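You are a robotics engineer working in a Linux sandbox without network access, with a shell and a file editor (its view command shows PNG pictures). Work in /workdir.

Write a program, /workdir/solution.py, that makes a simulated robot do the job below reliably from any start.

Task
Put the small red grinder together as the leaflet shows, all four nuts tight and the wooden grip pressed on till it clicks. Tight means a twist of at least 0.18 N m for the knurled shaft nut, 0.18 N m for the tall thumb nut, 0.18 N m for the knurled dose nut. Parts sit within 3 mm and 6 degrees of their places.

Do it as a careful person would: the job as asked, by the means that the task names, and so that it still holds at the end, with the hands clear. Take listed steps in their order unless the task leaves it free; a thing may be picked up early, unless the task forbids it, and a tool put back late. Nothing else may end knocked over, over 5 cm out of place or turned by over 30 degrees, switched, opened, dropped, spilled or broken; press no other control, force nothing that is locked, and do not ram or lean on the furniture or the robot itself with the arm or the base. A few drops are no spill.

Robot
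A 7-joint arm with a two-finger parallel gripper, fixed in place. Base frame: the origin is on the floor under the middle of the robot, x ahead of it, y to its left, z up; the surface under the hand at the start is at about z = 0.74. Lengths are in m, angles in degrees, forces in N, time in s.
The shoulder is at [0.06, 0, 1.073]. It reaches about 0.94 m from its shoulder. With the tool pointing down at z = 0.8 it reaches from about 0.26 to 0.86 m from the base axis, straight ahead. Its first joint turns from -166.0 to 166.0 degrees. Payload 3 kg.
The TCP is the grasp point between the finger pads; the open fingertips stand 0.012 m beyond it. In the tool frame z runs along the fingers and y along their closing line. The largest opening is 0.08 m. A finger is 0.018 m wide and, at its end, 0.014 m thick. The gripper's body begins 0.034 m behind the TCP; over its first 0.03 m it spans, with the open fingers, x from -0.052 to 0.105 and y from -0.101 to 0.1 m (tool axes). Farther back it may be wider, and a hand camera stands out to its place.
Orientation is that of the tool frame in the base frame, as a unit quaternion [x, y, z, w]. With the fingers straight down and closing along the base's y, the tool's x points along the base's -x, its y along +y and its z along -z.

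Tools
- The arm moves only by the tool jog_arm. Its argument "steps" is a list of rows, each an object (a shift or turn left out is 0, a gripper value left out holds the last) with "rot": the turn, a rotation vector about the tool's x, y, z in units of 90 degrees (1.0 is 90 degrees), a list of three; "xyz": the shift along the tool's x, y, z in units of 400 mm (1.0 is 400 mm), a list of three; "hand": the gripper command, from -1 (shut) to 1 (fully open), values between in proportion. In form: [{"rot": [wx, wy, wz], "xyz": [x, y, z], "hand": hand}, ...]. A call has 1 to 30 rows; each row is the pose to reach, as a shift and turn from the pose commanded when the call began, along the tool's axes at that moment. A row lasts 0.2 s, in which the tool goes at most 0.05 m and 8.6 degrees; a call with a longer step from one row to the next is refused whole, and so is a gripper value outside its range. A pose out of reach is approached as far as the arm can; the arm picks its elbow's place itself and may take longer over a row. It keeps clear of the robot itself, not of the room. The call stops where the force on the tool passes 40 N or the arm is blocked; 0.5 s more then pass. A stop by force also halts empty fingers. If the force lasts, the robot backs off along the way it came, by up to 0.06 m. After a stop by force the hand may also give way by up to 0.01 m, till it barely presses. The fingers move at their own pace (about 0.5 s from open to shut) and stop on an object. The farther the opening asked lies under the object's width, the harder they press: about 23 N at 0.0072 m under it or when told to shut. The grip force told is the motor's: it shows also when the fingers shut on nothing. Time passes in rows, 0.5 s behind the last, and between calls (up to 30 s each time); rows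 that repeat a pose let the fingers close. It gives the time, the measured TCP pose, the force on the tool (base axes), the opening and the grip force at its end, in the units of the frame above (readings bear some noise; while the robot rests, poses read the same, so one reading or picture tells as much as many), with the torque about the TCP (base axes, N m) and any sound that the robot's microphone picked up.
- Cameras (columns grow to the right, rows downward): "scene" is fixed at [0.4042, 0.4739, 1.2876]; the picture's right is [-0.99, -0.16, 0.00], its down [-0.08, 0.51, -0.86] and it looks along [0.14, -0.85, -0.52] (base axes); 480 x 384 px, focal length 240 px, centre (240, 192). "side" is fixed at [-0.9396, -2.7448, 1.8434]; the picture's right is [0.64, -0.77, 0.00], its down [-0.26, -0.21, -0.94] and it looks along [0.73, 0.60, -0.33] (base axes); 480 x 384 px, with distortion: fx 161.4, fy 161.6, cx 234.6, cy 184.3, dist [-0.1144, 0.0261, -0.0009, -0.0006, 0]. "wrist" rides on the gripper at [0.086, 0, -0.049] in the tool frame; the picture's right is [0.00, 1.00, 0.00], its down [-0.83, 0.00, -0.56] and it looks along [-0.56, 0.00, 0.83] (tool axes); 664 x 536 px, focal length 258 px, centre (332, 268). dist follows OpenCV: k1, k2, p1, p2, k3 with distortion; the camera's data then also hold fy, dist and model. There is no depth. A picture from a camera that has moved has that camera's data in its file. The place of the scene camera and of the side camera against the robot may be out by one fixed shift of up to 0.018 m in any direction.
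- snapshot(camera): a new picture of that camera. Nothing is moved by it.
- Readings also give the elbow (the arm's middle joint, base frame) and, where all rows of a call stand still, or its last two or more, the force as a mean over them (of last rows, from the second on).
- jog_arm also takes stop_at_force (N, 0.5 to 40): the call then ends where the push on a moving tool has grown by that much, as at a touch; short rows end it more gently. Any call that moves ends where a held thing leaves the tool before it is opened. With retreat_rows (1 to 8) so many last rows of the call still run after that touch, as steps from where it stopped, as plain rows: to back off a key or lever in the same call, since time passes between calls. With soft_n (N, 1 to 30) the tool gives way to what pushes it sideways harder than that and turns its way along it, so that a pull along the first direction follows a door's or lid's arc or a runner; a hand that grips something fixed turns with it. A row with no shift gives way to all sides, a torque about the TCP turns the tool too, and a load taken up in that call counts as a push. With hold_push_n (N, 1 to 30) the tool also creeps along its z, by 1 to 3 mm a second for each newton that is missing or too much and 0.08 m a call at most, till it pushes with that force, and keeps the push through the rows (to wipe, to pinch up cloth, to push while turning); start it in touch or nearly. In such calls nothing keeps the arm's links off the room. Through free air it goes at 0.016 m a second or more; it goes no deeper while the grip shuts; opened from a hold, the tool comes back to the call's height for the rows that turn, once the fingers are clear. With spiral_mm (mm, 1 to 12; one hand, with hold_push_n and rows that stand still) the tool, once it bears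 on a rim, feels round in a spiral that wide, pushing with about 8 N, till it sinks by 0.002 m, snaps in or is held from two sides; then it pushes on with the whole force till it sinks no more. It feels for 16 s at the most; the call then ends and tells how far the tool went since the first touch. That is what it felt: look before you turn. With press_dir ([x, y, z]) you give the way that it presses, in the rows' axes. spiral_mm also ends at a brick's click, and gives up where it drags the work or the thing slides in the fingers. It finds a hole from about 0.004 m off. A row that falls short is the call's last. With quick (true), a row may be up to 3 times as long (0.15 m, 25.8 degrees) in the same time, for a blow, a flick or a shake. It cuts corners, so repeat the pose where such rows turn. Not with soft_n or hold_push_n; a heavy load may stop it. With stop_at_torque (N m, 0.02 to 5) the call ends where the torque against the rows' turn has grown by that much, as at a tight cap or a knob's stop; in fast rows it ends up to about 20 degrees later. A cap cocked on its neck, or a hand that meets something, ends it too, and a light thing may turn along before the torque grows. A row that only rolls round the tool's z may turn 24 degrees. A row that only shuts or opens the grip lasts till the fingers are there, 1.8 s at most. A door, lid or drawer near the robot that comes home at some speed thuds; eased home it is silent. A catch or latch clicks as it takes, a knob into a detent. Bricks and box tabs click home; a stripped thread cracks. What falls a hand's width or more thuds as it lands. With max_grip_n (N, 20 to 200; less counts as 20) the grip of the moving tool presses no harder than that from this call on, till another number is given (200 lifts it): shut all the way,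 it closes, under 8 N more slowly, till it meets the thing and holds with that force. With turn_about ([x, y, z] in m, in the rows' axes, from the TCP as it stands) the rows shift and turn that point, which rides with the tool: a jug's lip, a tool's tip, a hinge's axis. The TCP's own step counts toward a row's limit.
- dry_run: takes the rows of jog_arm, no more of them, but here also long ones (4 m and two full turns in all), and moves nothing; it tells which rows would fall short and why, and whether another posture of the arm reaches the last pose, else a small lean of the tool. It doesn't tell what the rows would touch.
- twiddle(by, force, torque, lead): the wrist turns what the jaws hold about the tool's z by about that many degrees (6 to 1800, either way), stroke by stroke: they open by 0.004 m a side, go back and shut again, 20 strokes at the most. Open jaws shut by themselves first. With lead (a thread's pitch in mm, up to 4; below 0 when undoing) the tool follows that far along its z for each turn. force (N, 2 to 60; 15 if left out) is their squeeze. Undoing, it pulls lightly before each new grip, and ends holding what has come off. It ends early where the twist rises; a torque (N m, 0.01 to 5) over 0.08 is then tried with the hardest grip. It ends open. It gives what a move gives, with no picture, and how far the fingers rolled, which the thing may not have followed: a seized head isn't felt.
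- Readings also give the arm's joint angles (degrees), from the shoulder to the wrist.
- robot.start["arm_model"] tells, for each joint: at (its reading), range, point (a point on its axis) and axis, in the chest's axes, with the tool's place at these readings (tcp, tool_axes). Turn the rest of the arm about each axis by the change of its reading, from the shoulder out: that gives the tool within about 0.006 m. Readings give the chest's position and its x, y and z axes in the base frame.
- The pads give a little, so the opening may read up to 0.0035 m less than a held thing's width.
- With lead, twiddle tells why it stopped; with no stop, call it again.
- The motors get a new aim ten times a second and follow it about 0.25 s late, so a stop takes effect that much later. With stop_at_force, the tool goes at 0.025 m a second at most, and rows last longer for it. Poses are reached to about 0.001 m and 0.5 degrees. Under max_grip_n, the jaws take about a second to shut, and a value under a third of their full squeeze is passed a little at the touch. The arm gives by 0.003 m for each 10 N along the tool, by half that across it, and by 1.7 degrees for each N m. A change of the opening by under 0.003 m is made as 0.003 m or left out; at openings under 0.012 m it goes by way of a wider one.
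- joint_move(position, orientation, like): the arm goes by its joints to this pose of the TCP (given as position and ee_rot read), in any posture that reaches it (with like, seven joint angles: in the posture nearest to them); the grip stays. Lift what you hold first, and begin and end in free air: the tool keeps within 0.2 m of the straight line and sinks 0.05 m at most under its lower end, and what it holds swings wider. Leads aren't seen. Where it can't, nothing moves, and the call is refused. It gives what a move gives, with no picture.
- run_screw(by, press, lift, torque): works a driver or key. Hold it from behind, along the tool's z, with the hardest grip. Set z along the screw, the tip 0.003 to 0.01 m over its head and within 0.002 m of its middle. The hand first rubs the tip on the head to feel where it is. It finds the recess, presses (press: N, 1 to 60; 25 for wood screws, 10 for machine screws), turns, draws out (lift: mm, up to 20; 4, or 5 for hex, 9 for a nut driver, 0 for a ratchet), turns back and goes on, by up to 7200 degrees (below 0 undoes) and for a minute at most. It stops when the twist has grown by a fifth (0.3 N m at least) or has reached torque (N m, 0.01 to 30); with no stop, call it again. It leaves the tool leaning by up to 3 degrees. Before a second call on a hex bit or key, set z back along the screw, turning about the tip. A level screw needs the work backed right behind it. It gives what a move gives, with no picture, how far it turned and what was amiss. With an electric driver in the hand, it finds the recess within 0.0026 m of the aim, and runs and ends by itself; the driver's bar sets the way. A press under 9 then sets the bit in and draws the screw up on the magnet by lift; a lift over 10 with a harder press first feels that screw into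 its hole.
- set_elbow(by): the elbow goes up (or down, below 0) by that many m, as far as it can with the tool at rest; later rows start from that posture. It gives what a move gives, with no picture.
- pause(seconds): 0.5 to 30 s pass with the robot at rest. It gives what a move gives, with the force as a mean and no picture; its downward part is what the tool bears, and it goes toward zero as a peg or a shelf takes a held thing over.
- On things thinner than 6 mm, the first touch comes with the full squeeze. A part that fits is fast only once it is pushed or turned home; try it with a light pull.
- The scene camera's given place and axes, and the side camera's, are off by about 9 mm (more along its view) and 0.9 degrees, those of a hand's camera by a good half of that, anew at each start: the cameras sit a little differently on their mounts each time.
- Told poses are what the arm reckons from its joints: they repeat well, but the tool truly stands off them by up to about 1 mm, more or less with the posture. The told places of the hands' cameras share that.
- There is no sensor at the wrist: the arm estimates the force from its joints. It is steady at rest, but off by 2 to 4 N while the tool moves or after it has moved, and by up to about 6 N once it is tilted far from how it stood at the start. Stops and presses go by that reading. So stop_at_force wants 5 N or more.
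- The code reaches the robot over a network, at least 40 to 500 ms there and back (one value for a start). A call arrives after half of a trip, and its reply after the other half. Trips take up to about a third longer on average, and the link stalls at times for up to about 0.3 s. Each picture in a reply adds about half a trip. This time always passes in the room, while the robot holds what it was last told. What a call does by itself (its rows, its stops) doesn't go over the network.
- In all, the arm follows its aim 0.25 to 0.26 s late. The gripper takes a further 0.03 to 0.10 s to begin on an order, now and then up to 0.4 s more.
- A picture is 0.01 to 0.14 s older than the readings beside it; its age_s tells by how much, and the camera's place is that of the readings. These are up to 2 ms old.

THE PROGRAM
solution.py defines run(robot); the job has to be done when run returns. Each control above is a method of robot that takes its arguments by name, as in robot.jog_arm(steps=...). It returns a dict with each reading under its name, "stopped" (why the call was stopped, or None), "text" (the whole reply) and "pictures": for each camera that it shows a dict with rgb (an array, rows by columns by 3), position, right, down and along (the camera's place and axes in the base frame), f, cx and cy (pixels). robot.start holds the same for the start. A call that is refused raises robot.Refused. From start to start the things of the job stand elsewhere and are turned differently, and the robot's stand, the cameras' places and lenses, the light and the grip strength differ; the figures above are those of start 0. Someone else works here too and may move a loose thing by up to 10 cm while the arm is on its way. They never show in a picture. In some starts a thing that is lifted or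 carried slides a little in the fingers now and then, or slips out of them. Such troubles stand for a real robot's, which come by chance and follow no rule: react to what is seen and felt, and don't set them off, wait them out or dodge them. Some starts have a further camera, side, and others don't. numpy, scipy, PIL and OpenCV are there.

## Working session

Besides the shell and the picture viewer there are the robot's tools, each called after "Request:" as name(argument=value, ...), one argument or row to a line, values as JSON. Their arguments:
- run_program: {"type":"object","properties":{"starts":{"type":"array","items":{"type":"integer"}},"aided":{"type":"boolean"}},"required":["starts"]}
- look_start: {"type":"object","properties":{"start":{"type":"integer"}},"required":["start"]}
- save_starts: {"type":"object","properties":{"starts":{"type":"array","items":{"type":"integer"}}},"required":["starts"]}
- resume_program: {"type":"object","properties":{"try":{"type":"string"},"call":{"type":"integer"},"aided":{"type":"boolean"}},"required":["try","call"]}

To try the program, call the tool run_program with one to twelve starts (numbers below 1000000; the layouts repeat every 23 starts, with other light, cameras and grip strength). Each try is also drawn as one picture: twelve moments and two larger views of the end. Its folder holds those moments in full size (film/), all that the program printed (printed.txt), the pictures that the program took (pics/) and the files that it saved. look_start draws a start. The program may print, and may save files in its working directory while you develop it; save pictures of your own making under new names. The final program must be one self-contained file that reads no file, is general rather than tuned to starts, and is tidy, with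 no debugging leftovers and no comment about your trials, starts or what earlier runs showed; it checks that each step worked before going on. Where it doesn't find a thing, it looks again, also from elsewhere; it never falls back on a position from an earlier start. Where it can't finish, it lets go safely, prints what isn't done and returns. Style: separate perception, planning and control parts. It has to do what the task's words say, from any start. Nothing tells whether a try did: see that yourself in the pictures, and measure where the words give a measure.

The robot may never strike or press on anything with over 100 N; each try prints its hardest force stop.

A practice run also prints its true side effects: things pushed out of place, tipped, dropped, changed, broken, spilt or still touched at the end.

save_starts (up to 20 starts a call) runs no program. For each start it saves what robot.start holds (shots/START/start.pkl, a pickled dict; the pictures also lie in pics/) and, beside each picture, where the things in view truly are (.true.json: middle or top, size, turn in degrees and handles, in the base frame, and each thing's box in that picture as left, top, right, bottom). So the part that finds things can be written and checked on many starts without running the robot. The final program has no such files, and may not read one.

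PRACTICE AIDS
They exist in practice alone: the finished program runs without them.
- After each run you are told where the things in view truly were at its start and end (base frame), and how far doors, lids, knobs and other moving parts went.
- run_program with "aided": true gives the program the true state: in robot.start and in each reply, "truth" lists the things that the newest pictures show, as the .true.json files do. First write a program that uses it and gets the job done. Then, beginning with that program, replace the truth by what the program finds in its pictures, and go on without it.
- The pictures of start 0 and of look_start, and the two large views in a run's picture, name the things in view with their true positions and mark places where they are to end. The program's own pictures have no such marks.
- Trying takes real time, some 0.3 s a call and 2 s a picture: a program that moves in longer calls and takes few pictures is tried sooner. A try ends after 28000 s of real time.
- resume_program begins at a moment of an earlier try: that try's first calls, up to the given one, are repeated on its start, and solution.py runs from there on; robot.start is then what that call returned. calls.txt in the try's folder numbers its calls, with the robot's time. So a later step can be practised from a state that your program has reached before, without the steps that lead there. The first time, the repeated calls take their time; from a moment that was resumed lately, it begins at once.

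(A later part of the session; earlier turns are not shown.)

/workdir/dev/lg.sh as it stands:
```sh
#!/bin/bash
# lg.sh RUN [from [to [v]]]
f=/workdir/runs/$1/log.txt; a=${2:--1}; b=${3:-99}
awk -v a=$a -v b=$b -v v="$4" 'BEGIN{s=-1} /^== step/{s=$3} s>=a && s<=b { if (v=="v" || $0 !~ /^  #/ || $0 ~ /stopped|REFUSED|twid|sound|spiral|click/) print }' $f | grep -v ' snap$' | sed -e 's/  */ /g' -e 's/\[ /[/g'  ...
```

Request:
run_program(
  starts=[92,93,94,95,96,97,98,99,100,101,102,103],
  aided=true,
)

```text
start 92: the program ran to its end; ended at 2865 s after 1223 calls; force stops 0; side effects: none; picture: runs/018_start92/film.png
truly, at the start (base frame, m): burr carrier middle [0.608, -0.125, 0.747], turned 149.0 degrees; burr ring middle [0.589, 0.141, 0.744], turned 45.0 degrees; coil spring middle [0.673, 0.119, 0.747], turned -70.0 degrees; burr housing middle [0.786, 0.099, 0.765], turned -153.0 degrees; amber hopper middle [0.663, -0.304, 0.789], turned -133.0 degrees; finger guard middle [0.83, -0.153, 0.778], turned -142.0 degrees; large hopper lid middle [0.498, -0.509, 0.755], turned 138.0 degrees; doser star middle [0.447, -0.035, 0.75], turned 35.0 degrees; dose plate middle [0.332, -0.395, 0.747], turned -131.0 degrees; doser sweeper middle [0.143, -0.379, 0.746], turned -155.0 degrees; doser glass middle [0.322, -0.662, 0.779], turned 105.0 degrees; small doser lid middle [0.057, -0.482, 0.755], turned -107.0 degrees; grounds tray middle [0.258, -0.302, 0.748], turned -132.0 degrees; knurled shaft nut middle [0.788, -0.249, 0.747], turned 52.0 degrees; tall thumb nut middle [0.562, -0.184, 0.752], turned 13.0 degrees; tall thumb nut middle [0.63, 0.19, 0.751], turned -114.0 degrees
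truly, at the end (base frame, m): burr housing middle [0.527, -0.287, 0.912], turned -135.0 degrees; amber hopper middle [0.527, -0.287, 0.973], turned -85.0 degrees; finger guard middle [0.526, -0.287, 0.975], turned -157.0 degrees; large hopper lid middle [0.527, -0.286, 1.031], turned -128.0 degrees; doser star middle [0.447, -0.207, 0.85], turned 105.0 degrees; dose plate middle [0.448, -0.208, 0.867], turned -6.0 degrees; doser glass middle [0.447, -0.205, 0.879], turned -137.0 degrees; small doser lid middle [0.449, -0.207, 0.927], turned -68.0 degrees; grounds tray middle [0.43, -0.19, 0.764], turned 45.0 degrees; tall thumb nut middle [0.565, -0.248, 0.932], turned -26.0 degrees; tall thumb nut middle [0.489, -0.325, 0.932], turned 69.0 degrees; wooden lever grip middle [0.384, -0.271, 0.849], turned -128.0 degrees

start 93: the program ran to its end; ended at 2444 s after 995 calls; force stops 0; side effects: none; picture: runs/018_start93/film.png
truly, at the start (base frame, m): burr carrier middle [0.497, 0.696, 0.747], turned -40.0 degrees; burr ring middle [0.309, 0.453, 0.744], turned 27.0 degrees; coil spring middle [0.09, 0.69, 0.751], turned 19.0 degrees; coil spring middle [0.227, 0.422, 0.761], turned -146.0 degrees; burr housing middle [0.229, 0.678, 0.765], turned -153.0 degrees; amber hopper middle [0.39, 0.555, 0.789], turned 46.0 degrees; finger guard middle [0.211, 0.818, 0.778], turned 54.0 degrees; large hopper lid middle [0.67, 0.396, 0.755], turned -46.0 degrees; doser star middle [0.54, 0.068, 0.75], turned 124.0 degrees; dose plate middle [0.564, 0.608, 0.747], turned 1.0 degrees; doser sweeper middle [0.596, 0.252, 0.746], turned -161.0 degrees; doser glass middle [0.742, 0.297, 0.779], turned -37.0 degrees; small doser lid middle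 [0.681, 0.1, 0.755], turned -134.0 degrees; grounds tray middle [0.487, 0.183, 0.748], turned 137.0 degrees; knurled shaft nut middle [0.01, 0.626, 0.747], turned -139.0 degrees; tall thumb nut middle [0.107, 0.467, 0.753], turned 23.0 degrees
truly, at the end (base frame, m): burr housing middle [0.498, 0.456, 0.912], turned -45.0 degrees; amber hopper middle [0.499, 0.457, 0.973], turned 31.0 degrees; finger guard middle [0.499, 0.456, 0.975], turned 58.0 degrees; large hopper lid middle [0.499, 0.456, 1.031], turned -91.0 degrees; doser star middle [0.42, 0.377, 0.85], turned -105.0 degrees; dose plate middle [0.42, 0.377, 0.867], turned 14.0 degrees; doser glass middle [0.418, 0.376, 0.879], turned -45.0 degrees; small doser lid middle [0.42, 0.377, 0.927], turned -89.0 degrees; grounds tray middle [0.402, 0.359, 0.764], turned 135.0 degrees; tall thumb nut middle [0.537, 0.418, 0.932], turned -8.0 degrees; tall thumb nut middle [0.46, 0.494, 0.932], turned 95.0 degrees; wooden lever grip middle [0.483, 0.313, 0.849], turned -63.0 degrees

start 94: the program ran to its end; ended at 2187 s after 846 calls; force stops 0; side effects: none; picture: runs/018_start94/film.png
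truly, at the start (base frame, m): burr carrier middle [0.465, 0.543, 0.747], turned -65.0 degrees; burr ring middle [0.179, 0.741, 0.744], turned 167.0 degrees; burr housing middle [0.067, 0.78, 0.765], turned 52.0 degrees; amber hopper middle [0.333, 0.612, 0.789], turned -111.0 degrees; finger guard middle [0.211, 0.531, 0.778], turned 122.0 degrees; large hopper lid middle [0.551, 0.385, 0.755], turned 54.0 degrees; doser star middle [0.413, 0.323, 0.75], turned -8.0 degrees; dose plate middle [0.503, 0.221, 0.747], turned 162.0 degrees; doser sweeper middle [0.562, 0.177, 0.746], turned 44.0 degrees; doser glass middle [0.638, 0.258, 0.779], turned -113.0 degrees; small doser lid middle [0.629, 0.051, 0.755], turned 68.0 degrees; grounds tray middle [0.345, 0.152, 0.748], turned -127.0 degrees; knurled shaft nut middle [0.16, 0.586, 0.747], turned 160.0 degrees; tall thumb nut middle [0.283, 0.707, 0.753], turned -1.0 degrees; tall thumb nut middle [0.104, 0.497, 0.759], turned 63.0 degrees; knurled dose nut middle [0.144, 0.329, 0.749], turned 5.0 degrees
truly, at the end (base frame, m): coil spring middle [0.395, 0.419, 0.896], turned 100.0 degrees; burr housing middle [0.358, 0.456, 0.912], turned -45.0 degrees; amber hopper middle [0.357, 0.457, 0.973], turned -135.0 degrees; large hopper lid middle [0.358, 0.457, 1.031], turned 9.0 degrees; doser glass middle [0.277, 0.376, 0.879], turned -47.0 degrees; small doser lid middle [0.279, 0.378, 0.927], turned 87.0 degrees; grounds tray middle [0.261, 0.359, 0.764], turned -45.0 degrees; tall thumb nut middle [0.395, 0.418, 0.932], turned 10.0 degrees; tall thumb nut middle [0.319, 0.494, 0.932], turned 116.0 degrees; wooden lever grip middle [0.342, 0.313, 0.849], turned -39.0 degrees

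start 95: the program ran to its end; ended at 2482 s after 1018 calls; force stops 0; side effects: none; picture: runs/018_start95/film.png
truly, at the start (base frame, m): burr carrier middle [0.624, 0.549, 0.747], turned -81.0 degrees; burr ring middle [0.695, 0.317, 0.744], turned 70.0 degrees; coil spring middle [0.707, 0.609, 0.751], turned 88.0 degrees; coil spring middle [0.371, 0.487, 0.751], turned 145.0 degrees; burr housing middle [0.555, 0.422, 0.765], turned -178.0 degrees; amber hopper middle [0.531, 0.312, 0.789], turned 179.0 degrees; finger guard middle [0.76, 0.477, 0.778], turned -52.0 degrees; large hopper lid middle [0.676, -0.038, 0.755], turned -61.0 degrees; doser star middle [0.772, 0.168, 0.75], turned 106.0 degrees; dose plate middle [0.528, -0.126, 0.747], turned 129.0 degrees; doser sweeper middle [0.525, -0.275, 0.746], turned 86.0 degrees; doser glass middle [0.668, -0.271, 0.779], turned -115.0 degrees; small doser lid middle [0.418, -0.292, 0.755], turned -139.0 degrees; grounds tray middle [0.475, 0.014, 0.748], turned 115.0 degrees; knurled shaft nut middle [0.45, 0.626, 0.747], turned 10.0 degrees; tall thumb nut middle [0.44, 0.584, 0.751], turned -81.0 degrees
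truly, at the end (base frame, m): coil spring middle [0.625, 0.224, 0.896], turned -53.0 degrees; coil spring middle [0.625, 0.116, 0.896], turned 45.0 degrees; burr housing middle [0.626, 0.17, 0.912], turned -90.0 degrees; amber hopper middle [0.626, 0.17, 0.973], turned 159.0 degrees; large hopper lid middle [0.626, 0.17, 1.031], turned -111.0 degrees; dose plate middle [0.513, 0.17, 0.867], turned 19.0 degrees; doser glass middle [0.511, 0.17, 0.879], turned -90.0 degrees; small doser lid middle [0.514, 0.169, 0.927], turned -76.0 degrees; grounds tray middle [0.489, 0.169, 0.764], turned 90.0 degrees; tall thumb nut middle [0.625, 0.224, 0.932], turned 72.0 degrees; wooden lever grip middle [0.513, 0.08, 0.849], turned -115.0 degrees

start 96: the program ran to its end; ended at 2360 s after 847 calls; force stops 0; side effects: none; picture: runs/018_start96/film.png
truly, at the start (base frame, m): burr carrier middle [0.294, 0.534, 0.747], turned -133.0 degrees; burr ring middle [-0.055, 0.674, 0.744], turned -1.0 degrees; burr housing middle [0.181, 0.605, 0.765], turned -117.0 degrees; amber hopper middle [0.494, 0.578, 0.789], turned 104.0 degrees; finger guard middle [0.4, 0.686, 0.778], turned -53.0 degrees; large hopper lid middle [0.568, 0.347, 0.755], turned 36.0 degrees; doser star middle [0.477, 0.279, 0.75], turned -45.0 degrees; dose plate middle [0.619, 0.226, 0.747], turned -61.0 degrees; doser sweeper middle [0.523, 0.164, 0.746], turned 65.0 degrees; doser glass middle [0.726, 0.175, 0.779], turned 136.0 degrees; small doser lid middle [0.675, -0.001, 0.755], turned 33.0 degrees; grounds tray middle [0.41, 0.194, 0.748], turned -47.0 degrees; knurled shaft nut middle [0.302, 0.74, 0.747], turned 37.0 degrees; tall thumb nut middle [0.015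, 0.62, 0.753], turned 174.0 degrees; tall thumb nut middle [0.181, 0.382, 0.753], turned 96.0 degrees; knurled dose nut middle [0.608, 0.119, 0.749], turned -120.0 degrees
truly, at the end (base frame, m): coil spring middle [0.466, 0.418, 0.896], turned 152.0 degrees; burr housing middle [0.428, 0.456, 0.912], turned -45.0 degrees; amber hopper middle [0.427, 0.456, 0.973], turned 168.0 degrees; large hopper lid middle [0.428, 0.456, 1.031], turned -29.0 degrees; doser glass middle [0.348, 0.376, 0.879], turned -44.0 degrees; small doser lid middle [0.349, 0.377, 0.927], turned 88.0 degrees; grounds tray middle [0.332, 0.359, 0.764], turned 135.0 degrees; tall thumb nut middle [0.466, 0.418, 0.932], turned 26.0 degrees; tall thumb nut middle [0.39, 0.494, 0.932], turned 27.0 degrees; wooden lever grip middle [0.412, 0.313, 0.849], turned -4.0 degrees

start 97: the program ran to its end; ended at 2310 s after 922 calls; force stops 0; side effects: none; picture: runs/018_start97/film.png
truly, at the start (base frame, m): burr carrier middle [0.207, 0.34, 0.747], turned -10.0 degrees; burr ring middle [0.519, 0.561, 0.744], turned 136.0 degrees; burr housing middle [0.157, 0.7, 0.765], turned 94.0 degrees; amber hopper middle [0.349, 0.554, 0.79], turned 141.0 degrees; finger guard middle [0.381, 0.741, 0.778], turned -5.0 degrees; large hopper lid middle [0.592, 0.374, 0.755], turned 152.0 degrees; doser star middle [0.502, 0.255, 0.75], turned -62.0 degrees; dose plate middle [0.566, 0.18, 0.747], turned -56.0 degrees; doser sweeper middle [0.824, 0.221, 0.746], turned -70.0 degrees; doser glass middle [0.725, 0.277, 0.779], turned 148.0 degrees; small doser lid middle [0.691, 0.022, 0.755], turned -140.0 degrees; grounds tray middle [0.435, 0.15, 0.748], turned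 -45.0 degrees; knurled shaft nut middle [-0.053, 0.694, 0.747], turned 3.0 degrees; tall thumb nut middle [0.047, 0.655, 0.753], turned 40.0 degrees; tall thumb nut middle [0.211, 0.51, 0.753], turned 134.0 degrees; knurled dose nut middle [0.583, 0.08, 0.749], turned 20.0 degrees
truly, at the end (base frame, m): coil spring middle [0.39, 0.494, 0.896], turned -65.0 degrees; burr housing middle [0.428, 0.457, 0.912], turned -45.0 degrees; amber hopper middle [0.364, 0.571, 0.782], turned 135.0 degrees; finger guard middle [0.381, 0.741, 0.778], turned -5.0 degrees; large hopper lid middle [0.592, 0.374, 0.755], turned 152.0 degrees; doser star middle [0.348, 0.377, 0.85], turned 16.0 degrees; doser glass middle [0.347, 0.376, 0.879], turned -46.0 degrees; small doser lid middle [0.349, 0.378, 0.927], turned -94.0 degrees; grounds tray middle [0.435, 0.15, 0.748], turned -45.0 degrees; tall thumb nut middle [0.389, 0.494, 0.932], turned 87.0 degrees; leaflet middle [0.573, 0.772, 0.873], turned 135.0 degrees

start 98: the program ran to its end; ended at 1699 s after 668 calls; force stops 0; side effects: none; picture: runs/018_start98/film.png
truly, at the start (base frame, m): burr carrier middle [0.482, 0.058, 0.747], turned 43.0 degrees; burr ring middle [0.519, 0.474, 0.744], turned -26.0 degrees; coil spring middle [0.574, 0.364, 0.751], turned -16.0 degrees; coil spring middle [0.71, 0.181, 0.751], turned -145.0 degrees; burr housing middle [0.778, 0.457, 0.765], turned -179.0 degrees; amber hopper middle [0.811, 0.161, 0.789], turned -2.0 degrees; finger guard middle [0.792, 0.321, 0.778], turned 42.0 degrees; large hopper lid middle [0.867, -0.014, 0.755], turned 104.0 degrees; doser star middle [0.672, -0.137, 0.75], turned -63.0 degrees; dose plate middle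 [0.471, -0.255, 0.747], turned -6.0 degrees; doser sweeper middle [0.778, -0.125, 0.746], turned -161.0 degrees; doser glass middle [0.765, -0.296, 0.779], turned 137.0 degrees; small doser lid middle [0.565, -0.308, 0.755], turned 6.0 degrees; grounds tray middle [0.532, -0.145, 0.748], turned -101.0 degrees; knurled shaft nut middle [0.689, 0.265, 0.747], turned 117.0 degrees; tall thumb nut middle [0.511, 0.444, 0.755], turned -45.0 degrees
truly, at the end (base frame, m): burr carrier middle [0.725, 0.021, 0.892], turned 151.0 degrees; coil spring middle [0.726, -0.034, 0.896], turned -8.0 degrees; coil spring middle [0.726, 0.074, 0.896], turned -167.0 degrees; burr housing middle [0.726, 0.02, 0.912], turned -90.0 degrees; amber hopper middle [0.811, 0.161, 0.789], turned -2.0 degrees; large hopper lid middle [0.518, -0.478, 0.755], turned -86.0 degrees; doser star middle [0.614, 0.02, 0.85], turned -19.0 degrees; dose plate middle [0.471, -0.255, 0.747], turned -6.0 degrees; doser sweeper middle [0.778, -0.125, 0.746], turned -161.0 degrees; doser glass middle [0.765, -0.296, 0.779], turned 137.0 degrees; small doser lid middle [0.565, -0.308, 0.755], turned 6.0 degrees; grounds tray middle [0.532, -0.145, 0.748], turned -101.0 degrees; tall thumb nut middle [0.725, -0.034, 0.932], turned -85.0 degrees; knurled dose nut middle [0.489, -0.025, 0.749], turned 178.0 degrees; wooden lever grip middle [0.625, 0.292, 0.751], turned 136.0 degrees
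truly, parts that move: brown carton back top flap turns from 90 (shut) to 0 (open) degrees: 0 at the start, 0 to 0 on the way, 0 at the end

start 99: the program ran to its end; ended at 2212 s after 786 calls; force stops 0; side effects: none; picture: runs/018_start99/film.png
truly, at the start (base frame, m): burr carrier middle [0.571, 0.487, 0.747], turned 19.0 degrees; burr ring middle [0.792, 0.37, 0.744], turned 167.0 degrees; coil spring middle [0.353, 0.307, 0.751], turned 141.0 degrees; coil spring middle [0.479, 0.328, 0.751], turned 173.0 degrees; burr housing middle [0.487, 0.625, 0.765], turned 140.0 degrees; amber hopper middle [0.655, 0.32, 0.792], turned -90.0 degrees; finger guard middle [0.771, 0.181, 0.778], turned -88.0 degrees; large hopper lid middle [0.68, -0.032, 0.755], turned -27.0 degrees; doser star middle [0.537, -0.02, 0.75], turned -85.0 degrees; dose plate middle [0.611, -0.357, 0.747], turned -8.0 degrees; doser sweeper middle [0.563, -0.224, 0.746], turned -9.0 degrees; doser glass middle [0.699, -0.186, 0.779], turned 124.0 degrees; small doser lid middle [0.51, -0.397, 0.755], turned 4.0 degrees; grounds tray middle [0.425, -0.073, 0.748], turned -88.0 degrees; knurled shaft nut middle [0.803, 0.296, 0.747], turned -126.0 degrees; tall thumb nut middle [0.717, 0.415, 0.753], turned -61.0 degrees
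truly, at the end (base frame, m): coil spring middle [0.625, 0.066, 0.896], turned 143.0 degrees; burr housing middle [0.626, 0.12, 0.912], turned -90.0 degrees; amber hopper middle [0.626, 0.119, 0.973], turned -111.0 degrees; large hopper lid middle [0.625, 0.119, 1.031], turned 83.0 degrees; doser glass middle [0.511, 0.12, 0.879], turned -91.0 degrees; small doser lid middle [0.513, 0.119, 0.927], turned 64.0 degrees; grounds tray middle [0.488, 0.12, 0.764], turned 90.0 degrees; tall thumb nut middle [0.625, 0.066, 0.932], turned -41.0 degrees; tall thumb nut middle [0.625, 0.174, 0.932], turned -42.0 degrees; wooden lever grip middle [0.513, 0.03, 0.849], turned -100.0 degrees

start 100: the program ran to its end; ended at 2419 s after 964 calls; force stops 0; side effects: none; picture: runs/018_start100/film.png
truly, at the start (base frame, m): burr carrier middle [0.299, 0.773, 0.747], turned -10.0 degrees; burr ring middle [-0.074, 0.627, 0.744], turned -40.0 degrees; coil spring middle [0.304, 0.516, 0.751], turned -101.0 degrees; coil spring middle [0.447, 0.661, 0.751], turned -170.0 degrees; burr housing middle [0.199, 0.693, 0.765], turned 23.0 degrees; amber hopper middle [0.367, 0.605, 0.79], turned 34.0 degrees; finger guard middle [0.227, 0.496, 0.778], turned -117.0 degrees; large hopper lid middle [0.661, 0.29, 0.755], turned -147.0 degrees; doser star middle [0.546, 0.525, 0.75], turned -47.0 degrees; dose plate middle [0.629, -0.033, 0.747], turned -128.0 degrees; doser sweeper middle [0.598, 0.172, 0.746], turned -3.0 degrees; doser glass middle [0.705, 0.103, 0.779], turned 163.0 degrees; small doser lid middle [0.537, 0.066, 0.755], turned -65.0 degrees; grounds tray middle [0.414, 0.215, 0.748], turned -52.0 degrees; knurled shaft nut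 middle [0.156, 0.583, 0.747], turned 43.0 degrees; tall thumb nut middle [0.179, 0.362, 0.751], turned 27.0 degrees
truly, at the end (base frame, m): coil spring middle [0.466, 0.418, 0.896], turned -156.0 degrees; burr housing middle [0.428, 0.456, 0.912], turned -46.0 degrees; amber hopper middle [0.428, 0.456, 0.973], turned 49.0 degrees; large hopper lid middle [0.427, 0.456, 1.031], turned -121.0 degrees; dose plate middle [0.349, 0.377, 0.867], turned 18.0 degrees; doser glass middle [0.346, 0.375, 0.879], turned -47.0 degrees; small doser lid middle [0.349, 0.377, 0.927], turned -20.0 degrees; grounds tray middle [0.332, 0.359, 0.764], turned 135.0 degrees; tall thumb nut middle [0.389, 0.494, 0.932], turned 146.0 degrees; tall thumb nut middle [0.466, 0.418, 0.932], turned -22.0 degrees; wooden lever grip middle [0.412, 0.313, 0.849], turned -53.0 degrees

start 101: the program ran to its end; ended at 3391 s after 1358 calls; force stops 1, the hardest at 43 N; side effects: none; picture: runs/018_start101/film.png
truly, at the start (base frame, m): burr carrier middle [0.257, 0.364, 0.747], turned 60.0 degrees; burr ring middle [0.417, 0.581, 0.744], turned 33.0 degrees; coil spring middle [0.385, 0.644, 0.751], turned -159.0 degrees; coil spring middle [0.536, 0.604, 0.751], turned -165.0 degrees; burr housing middle [0.436, 0.738, 0.765], turned -88.0 degrees; amber hopper middle [0.466, 0.399, 0.789], turned -61.0 degrees; finger guard middle [0.622, 0.688, 0.778], turned -61.0 degrees; large hopper lid middle [0.478, 0.08, 0.755], turned -1.0 degrees; doser star middle [0.639, 0.228, 0.75], turned 170.0 degrees; dose plate middle [0.388, -0.041, 0.747], turned 172.0 degrees; doser glass middle [0.528, -0.143, 0.779], turned 27.0 degrees; small doser lid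 middle [0.332, -0.2, 0.755], turned -142.0 degrees; grounds tray middle [0.3, 0.106, 0.748], turned -89.0 degrees; knurled shaft nut middle [0.279, 0.736, 0.747], turned 1.0 degrees; tall thumb nut middle [0.211, 0.197, 0.753], turned 178.0 degrees; tall thumb nut middle [0.217, 0.455, 0.753], turned 73.0 degrees
truly, at the end (base frame, m): amber hopper middle [0.677, 0.212, 0.791], turned -22.0 degrees; doser glass middle [0.361, 0.27, 0.879], turned -89.0 degrees; small doser lid middle [0.363, 0.271, 0.927], turned -52.0 degrees; grounds tray middle [0.338, 0.27, 0.764], turned 90.0 degrees; leaflet middle [0.802, 0.391, 0.873], turned 90.0 degrees
not done large lid

start 102: the program ran to its end; ended at 2239 s after 832 calls; force stops 0; side effects: none; picture: runs/018_start102/film.png
truly, at the start (base frame, m): burr carrier middle [0.582, 0.559, 0.747], turned 109.0 degrees; burr ring middle [0.35, 0.412, 0.744], turned 155.0 degrees; coil spring middle [0.451, 0.45, 0.751], turned 72.0 degrees; burr housing middle [0.363, 0.804, 0.765], turned -115.0 degrees; amber hopper middle [0.478, 0.659, 0.789], turned -160.0 degrees; finger guard middle [0.194, 0.596, 0.778], turned -113.0 degrees; large hopper lid middle [0.757, 0.287, 0.755], turned 8.0 degrees; doser star middle [0.353, 0.269, 0.75], turned 15.0 degrees; dose plate middle [0.672, 0.182, 0.747], turned 108.0 degrees; doser sweeper middle [0.779, 0.092, 0.746], turned 121.0 degrees; doser glass middle [0.86, 0.136, 0.779], turned -35.0 degrees; small doser lid middle [0.757, -0.065, 0.755], turned -125.0 degrees; grounds tray middle [0.523, 0.142, 0.748], turned 118.0 degrees; knurled shaft nut middle [0.407, 0.472, 0.747], turned 114.0 degrees; tall thumb nut middle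 [0.353, 0.534, 0.753], turned -1.0 degrees; tall thumb nut middle [0.296, 0.468, 0.753], turned -73.0 degrees
truly, at the end (base frame, m): coil spring middle [0.607, 0.348, 0.896], turned 49.0 degrees; burr housing middle [0.57, 0.386, 0.912], turned -45.0 degrees; amber hopper middle [0.57, 0.385, 0.973], turned 179.0 degrees; large hopper lid middle [0.57, 0.385, 1.031], turned -27.0 degrees; dose plate middle [0.49, 0.306, 0.867], turned -66.0 degrees; doser glass middle [0.489, 0.305, 0.879], turned -46.0 degrees; small doser lid middle [0.49, 0.306, 0.927], turned -82.0 degrees; grounds tray middle [0.472, 0.29, 0.764], turned 135.0 degrees; tall thumb nut middle [0.531, 0.424, 0.932], turned 109.0 degrees; tall thumb nut middle [0.607, 0.347, 0.932], turned -18.0 degrees; wooden lever grip middle [0.554, 0.243, 0.849], turned -35.0 degrees

start 103: the program ran to its end; ended at 2239 s after 921 calls; force stops 0; side effects: none; picture: runs/018_start103/film.png
truly, at the start (base frame, m): burr carrier middle [0.188, 0.731, 0.747], turned 160.0 degrees; burr ring middle [0.109, 0.655, 0.744], turned 96.0 degrees; burr housing middle [0.026, 0.784, 0.765], turned 48.0 degrees; amber hopper middle [0.375, 0.665, 0.789], turned 134.0 degrees; finger guard middle [0.269, 0.802, 0.778], turned 93.0 degrees; large hopper lid middle [0.627, 0.387, 0.755], turned -26.0 degrees; doser star middle [0.288, 0.227, 0.75], turned -98.0 degrees; dose plate middle [0.577, 0.218, 0.747], turned 43.0 degrees; doser sweeper middle [0.57, 0.126, 0.746], turned -136.0 degrees; doser glass middle [0.77, 0.168, 0.779], turned 54.0 degrees; small doser lid middle [0.611, 0.043, 0.755], turned -109.0 degrees; grounds tray middle [0.447, 0.27, 0.748], turned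 -49.0 degrees; knurled shaft nut middle [-0.02, 0.537, 0.747], turned 17.0 degrees; tall thumb nut middle [0.252, 0.529, 0.753], turned -119.0 degrees; tall thumb nut middle [0.204, 0.476, 0.753], turned -65.0 degrees; knurled dose nut middle [0.42, 0.129, 0.749], turned 46.0 degrees
truly, at the end (base frame, m): coil spring middle [0.466, 0.419, 0.896], turned 34.0 degrees; burr housing middle [0.428, 0.456, 0.912], turned -45.0 degrees; amber hopper middle [0.428, 0.456, 0.973], turned 120.0 degrees; large hopper lid middle [0.428, 0.457, 1.031], turned -67.0 degrees; doser glass middle [0.347, 0.376, 0.879], turned -44.0 degrees; small doser lid middle [0.349, 0.377, 0.927], turned -64.0 degrees; grounds tray middle [0.332, 0.359, 0.764], turned 135.0 degrees; tall thumb nut middle [0.466, 0.418, 0.932], turned -2.0 degrees; tall thumb nut middle [0.39, 0.494, 0.932], turned 100.0 degrees; wooden lever grip middle [0.412, 0.313, 0.849], turned -9.0 degrees
```

```bash
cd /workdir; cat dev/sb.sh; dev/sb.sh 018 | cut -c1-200
```

```text
#!/bin/bash
for d in /workdir/runs/$1_start*; do echo "--- $(basename $d)"; awk '/^== step/{s=$3" "$4" "$5} /SETBACK|ABORT|CRASH|Error|not done/{k=s":"$0; if(k!=p){if(n>1)print "     x"n; print "  "k; n=0} n++; p=k} /SLID/{ if ($0 ~ /d\[ *-?[2-9]| [2-9]\.[0-9]*\] r/) print "  "s":"$0} END{if(n>1)print "     x"n}' $d/log.txt | sed 's/  */ /g; s/(call//' | cut -c1-170; done
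--- 018_start100
 3 spring : SETBACK the hopper is not where it was
 x3
--- 018_start101
 : SETBACK the arm was stopped on its way
 2 shaft nut: SETBACK the shaft nut is not where it was
 2 shaft nut: SETBACK something is not where it was
 18 grounds tray: SETBACK the grounds tray does not sit right
 18 grounds tray: SETBACK the arm was stopped on its way
 x2
 19 recheck large: SETBACK something is not where it was
 19 recheck large: SETBACK the large lid is not to be seen
 19 recheck large:not done large lid
--- 018_start102
 3 spring : SETBACK the spring is not where it was
 3 spring : SETBACK something is not where it was
 15 hopper : SETBACK the hopper has slipped
 15 hopper : track s0.65 SLID d[0. 0.3 8.7] r[-0.2 0.1 -0. ] TRUTH off[-0.4 0.1 -0.2] tilt1 yaw179
--- 018_start103
 5 burr housing: SETBACK the burr housing has slipped
 9 dose plate: SETBACK the dose plate has slipped
 13 wooden grip: track s0.59 SLID d[-5.4 -0. 8.5] r[-0. -5.6 -0. ] 
 18 grounds tray: track s0.83 SLID d[-0. 0.4 3.4] r[-0.5 -0.8 0.4] TRUTH off[1.2 1.6 2.2] tilt1 yaw-45
--- 018_start92
 1 burr ring: SETBACK something is in the way to the burr ring
 1 burr ring: track s0.73 SLID d[-1.1 -0. 3.5] r[ 0.3 -1.7 0. ] TRUTH off[ 0.4 0.7 -0. ] tilt2 yaw-335
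 x2
 2 shaft nut: SETBACK something is not where it was
 3 spring : SETBACK something is in the way to the spring
 x2
 4 spring : SETBACK the spring has slipped
 x2
 7 thumb nut: SETBACK the thumb nut has slipped
 14 small lid: SETBACK the small lid has slipped
 15 hopper : SETBACK the hopper has slipped
 x2
--- 018_start93
 0 burr carrier: SETBACK the burr carrier has slipped
 13 wooden grip: SETBACK the wooden grip is not where it was
--- 018_start94
 1 burr ring: SETBACK the burr ring has slipped
--- 018_start95
 1 burr ring: SETBACK something is not where it was
 7 thumb nut: SETBACK something is not where it was
 13 wooden grip: SETBACK something is in the way to the wooden grip
 13 wooden grip: SETBACK the wooden grip is not where it was
 16 finger guard: SETBACK the finger guard has slipped
--- 018_start96
--- 018_start97
 5 burr housing: track s0.57 SLID d[0.9 0.1 4.7] r[-0.1 1. -1.9] TRUTH off[ 0.6 -0.6 -0.1] tilt1 yaw-3
 10 sweeper : SETBACK the sweeper is not where it was
 10 sweeper : SETBACK something is not where it was
 13 wooden grip: SETBACK the wooden grip has slipped
 15 hopper : SETBACK the hopper has slipped
 15 hopper : SETBACK the hopper does not sit right
 15 hopper : SETBACK there is no free way
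 x3
 15 hopper : SETBACK the arm was stopped on its way
 x3
 15 hopper : SETBACK there is no free way
 15 hopper : SETBACK the arm was stopped on its way
 15 hopper :ABORT
--- 018_start98
 1 burr ring: SETBACK something is not where it was
 2 shaft nut: SETBACK something is not where it was
 8 doser star: SETBACK the doser star does not sit right
 8 doser star: SETBACK the doser star is not where it was
 x10
 8 doser star:ABORT
--- 018_start99
```

```bash
cd /workdir && W=200 dev/lg.sh 018_start98 8 8 | head -40; echo; W=230 dev/lg.sh 018_start97 15 15 | head -60
```

```text
== step 8 doser star (call 510)
 confirm sweeper True s0.72 n2 d[1.4 -3.6 -0.2] r[-0.2 0. -0.2] TRUTH off[-0.6 -2. -0.1] tilt0 yaw-430
 plan 1s doser star direct 4.5 [c0.4 lean10 w22 o35 t0 at[50.3 157.3 10.4] q[-6 40 -6 111 -13 25 -105]] -> [c3.2 lean10 w22 o35 t0 at[112. -0. 110.] q[6 18 -3 132 -14 24 -123]]
 confirm doser star True s0.63 n3 d[0.2 -0.5 0.6] r[0.1 -0.1 -0.] TRUTH off[-0.7 0.3 -0.9] tilt0 yaw-332
 grip doser star s0.60 n778 o20.2 d[-0.1 0.6 0.1] r[0.1 0. -0.4] TRUTH off[-0.3 0.2 -0.7] tilt0 yaw-332
 track s0.74 TRUTH off[0. -0.6 -0.9] tilt1 yaw-299
 body d[0.2 1.2 0.3] r[-0. 0. 0.]
 #537 [2, 6.0] t1423 [112.2 0.9 127.9] l10 F[-1.2 -1. 0.2] o19.3 g35 q[0 18 2 131 -18 25 -120] stopped in row 2 (force)
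 inspect doser star s0.47 d[0. -0.3 0.6] r[-0.7 0.2 10.9] TRUTH off[-1.2 1.7 -0.6] tilt0 yaw-288
 body d[0.4 1.3 0.1] r[-0. -0.1 -0.]
 inspect doser star s0.51 d[-0.6 -0.2 0.1] r[-0.1 0.2 11.] TRUTH off[-0.6 1.8 -0.1] tilt0 yaw-288
 SETBACK the doser star does not sit right
 confirm grounds tray True s1.17 n2 d[-3.5 -1. -1.1] r[0.3 -1.2 0.2] TRUTH off[-3.3 0.4 2.] tilt0 yaw-370
 body d[0.5 1.9 0.1] r[0.1 -0.1 0.]
 inspect doser star s0.62 d[0. 0.2 -0.5] r[0.7 -0.4 -0.3] TRUTH off[-0.5 1.7 0.4] tilt0 yaw-288
 plan 0s doser star direct 6.2 [c2.4 lean30 w22 o35 t1 at[111.4 -0.1 109.6] q[13 18 -9 132 -61 25 -70]] -> [c2.7 lean30 w22 o35 t0 at[112. -0. 110.] q[14 18 -8 130 -54 31 -65]]
 SETBACK the doser star is not where it was
 plan 0s doser star direct 6.2 [c2.4 lean30 w22 o35 t1 at[111.4 -0.1 109.6] q[13 18 -9 132 -61 25 -70]] -> [c2.7 lean30 w22 o35 t0 at[112. -0. 110.] q[14 18 -8 130 -54 31 -65]]
 SETBACK the doser star is not where it was
 plan 0s doser star direct 6.2 [c2.4 lean30 w22 o35 t1 at[111.4 -0.1 109.6] q[13 18 -9 132 -61 25 -70]] -> [c2.7 lean30 w22 o35 t0 at[112. -0. 110.] q[14 18 -8 130 -54 31 -65]]
 SETBACK the doser star is not where it was
 plan 0s doser star direct 6.2 [c2.4 lean30 w22 o35 t1 at[111.4 -0.1 109.6] q[13 18 -9 132 -61 25 -70]] -> [c2.7 lean30 w22 o35 t0 at[112. -0. 110.] q[14 18 -8 130 -54 31 -65]]
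 SETBACK the doser star is not where it was
 plan 0s doser star direct 6.2 [c2.4 lean30 w22 o35 t1 at[111.4 -0.1 109.6] q[13 18 -9 132 -61 25 -70]] -> [c2.7 lean30 w22 o35 t0 at[112. -0. 110.] q[14 18 -8 130 -54 31 -65]]
 SETBACK the doser star is not where it was
 plan 0s doser star direct 6.2 [c2.4 lean30 w22 o35 t1 at[111.4 -0.1 109.6] q[13 18 -9 132 -61 25 -70]] -> [c2.7 lean30 w22 o35 t0 at[112. -0. 110.] q[14 18 -8 130 -54 31 -65]]
 SETBACK the doser star is not where it was
 plan 0s doser star direct 6.2 [c2.4 lean30 w22 o35 t1 at[111.4 -0.1 109.6] q[13 18 -9 132 -61 25 -70]] -> [c2.7 lean30 w22 o35 t0 at[112. -0. 110.] q[14 18 -8 130 -54 31 -65]]
 SETBACK the doser star is not where it was
 plan 0s doser star direct 6.2 [c2.4 lean30 w22 o35 t1 at[111.4 -0.1 109.6] q[13 18 -9 132 -61 25 -70]] -> [c2.7 lean30 w22 o35 t0 at[112. -0. 110.] q[14 18 -8 130 -54 31 -65]]
 SETBACK the doser star is not where it was
 plan 0s doser star direct 6.2 [c2.4 lean30 w22 o35 t1 at[111.4 -0.1 109.6] q[13 18 -9 132 -61 25 -70]] -> [c2.7 lean30 w22 o35 t0 at[112. -0. 110.] q[14 18 -8 130 -54 31 -65]]
 SETBACK the doser star is not where it was
 plan 0s doser star direct 6.2 [c2.4 lean30 w22 o35 t1 at[111.4 -0.1 109.6] q[13 18 -9 132 -61 25 -70]] -> [c2.7 lean30 w22 o35 t0 at[112. -0. 110.] q[14 18 -8 130 -54 31 -65]]
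 SETBACK the doser star is not where it was
ABORT
hardest []

== step 15 hopper (call 778)
 plan 0s hopper direct 0.2 [c0.1 lean7 w3 o16 t3 at[-14.4 -123.8 51.1] q[68 30 -1 112 -4 44 -30]] -> [c0.1 lean10 w3 o16 t0 at[0. -0. 233.] q[57 6 0 118 -8 63 -44]]
 confirm hopper True s0.88 n3 d[-0.1 -0.2 0.1] r[0.1 0.1 -0.] TRUTH off[1.3 -1.3 -1.3] tilt3 yaw186
 grip hopper s0.50 n327 o3.8 d[-0.2 0.2 0.1] r[-0.2 0.4 -0.] TRUTH off[1.4 -0.4 -1.] tilt3 yaw186
 #797 [30, 12] t1993 [29.5 -153.4 157.6] l7 F[1.2 0.5 -0.1] o0.0 g18 q[63 24 4 112 -7 51 -28] stopped in row 8: the held thing left the tool; the commanded pose is now the measured one
 SETBACK the hopper has slipped
 inspect hopper s0.06 d[0.2 0.2 -2.3] r[1.6 -0.7 -0.] 
 inspect hopper s0.03 d[0.4 -0.4 6.6] r[1.1 -0.5 -0.] 
 SETBACK the hopper does not sit right
 search 0.5 0s found [] missing ['hopper']
 suspects hopper 10s ['[-36 -125 42]t60', '[-86 -109 70]t118']
 match s0.75 (array([-36. , -125.6, 42.4]), 't60', 'TRUTH off[-0.3 -0.5 -0.4] tilt60 yaw180')
 search 0.3 0s found [] missing []
 plan 1s hopper direct 3.2 [c2.2 lean30 w3 o16B t60 at[-36.1 -125.5 42.1] q[57 68 4 47 13 90 26]] -> [c1.0 lean30 w3 o16 t0 at[0. -0. 233.] q[57 0 0 139 18 12 -24]]
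 SETBACK there is no free way
 confirm hopper True s0.83 n2 d[-1.2 0.9 4.5] r[-1. 1.9 -0.9] TRUTH off[0.1 -0.2 -3.] tilt60 yaw180
 plan 1s hopper direct 3.6 [c2.9 lean40 w3 o16B t62 at[-36.5 -126. 45.] q[53 68 6 47 22 94 8]] -> [c0.7 lean25 w3 o16 t0 at[0. -0. 233.] q[56 -1 0 137 22 22 -37]]
 SETBACK there is no free way
 confirm hopper True s0.77 n2 d[0.8 -0.9 -3.6] r[0.8 -1.6 0.9] TRUTH off[-0.4 -0.6 -0.7] tilt60 yaw180
 plan 1s hopper direct 3.2 [c2.2 lean30 w3 o16B t60 at[-36. -125.6 42.7] q[57 69 4 46 14 90 27]] -> [c1.0 lean30 w3 o16 t0 at[0. -0. 233.] q[57 0 0 139 18 12 -24]]
 SETBACK there is no free way
 plan 1s hopper direct 3.2 [c2.2 lean30 w3 o16B t60 at[-35.9 -125.6 42.5] q[57 69 4 47 14 90 27]] -> [c1.0 lean30 w3 o16 t0 at[0. -0. 233.] q[57 0 0 139 18 12 -24]]
 SETBACK the arm was stopped on its way
 plan 1s hopper direct 3.1 [c2.1 lean30 w3 o16B t60 at[-35.9 -125.7 42.8] q[57 68 4 48 13 89 26]] -> [c1.0 lean30 w3 o16 t0 at[0. -0. 233.] q[57 0 0 139 18 12 -24]]
 SETBACK the arm was stopped on its way
 plan 1s hopper direct 3.1 [c2.1 lean30 w3 o16B t59 at[-36. -125.6 42.6] q[57 68 4 48 13 89 26]] -> [c1.0 lean30 w3 o16 t0 at[0. -0. 233.] q[57 0 0 139 18 12 -24]]
 SETBACK the arm was stopped on its way
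 plan 1s hopper direct 3.2 [c2.2 lean30 w3 o16B t60 at[-35.9 -125.7 42.6] q[57 69 4 46 14 90 27]] -> [c1.0 lean30 w3 o16 t0 at[0. -0. 233.] q[57 0 0 139 18 12 -24]]
 SETBACK there is no free way
 plan 1s hopper direct 3.0 [c2.0 lean29 w3 o16B t59 at[-36.1 -125.3 43.1] q[57 67 4 50 13 88 26]] -> [c1.0 lean30 w3 o16 t0 at[0. -0. 233.] q[57 0 0 139 18 12 -24]]
 SETBACK the arm was stopped on its way
ABORT
hardest []
```

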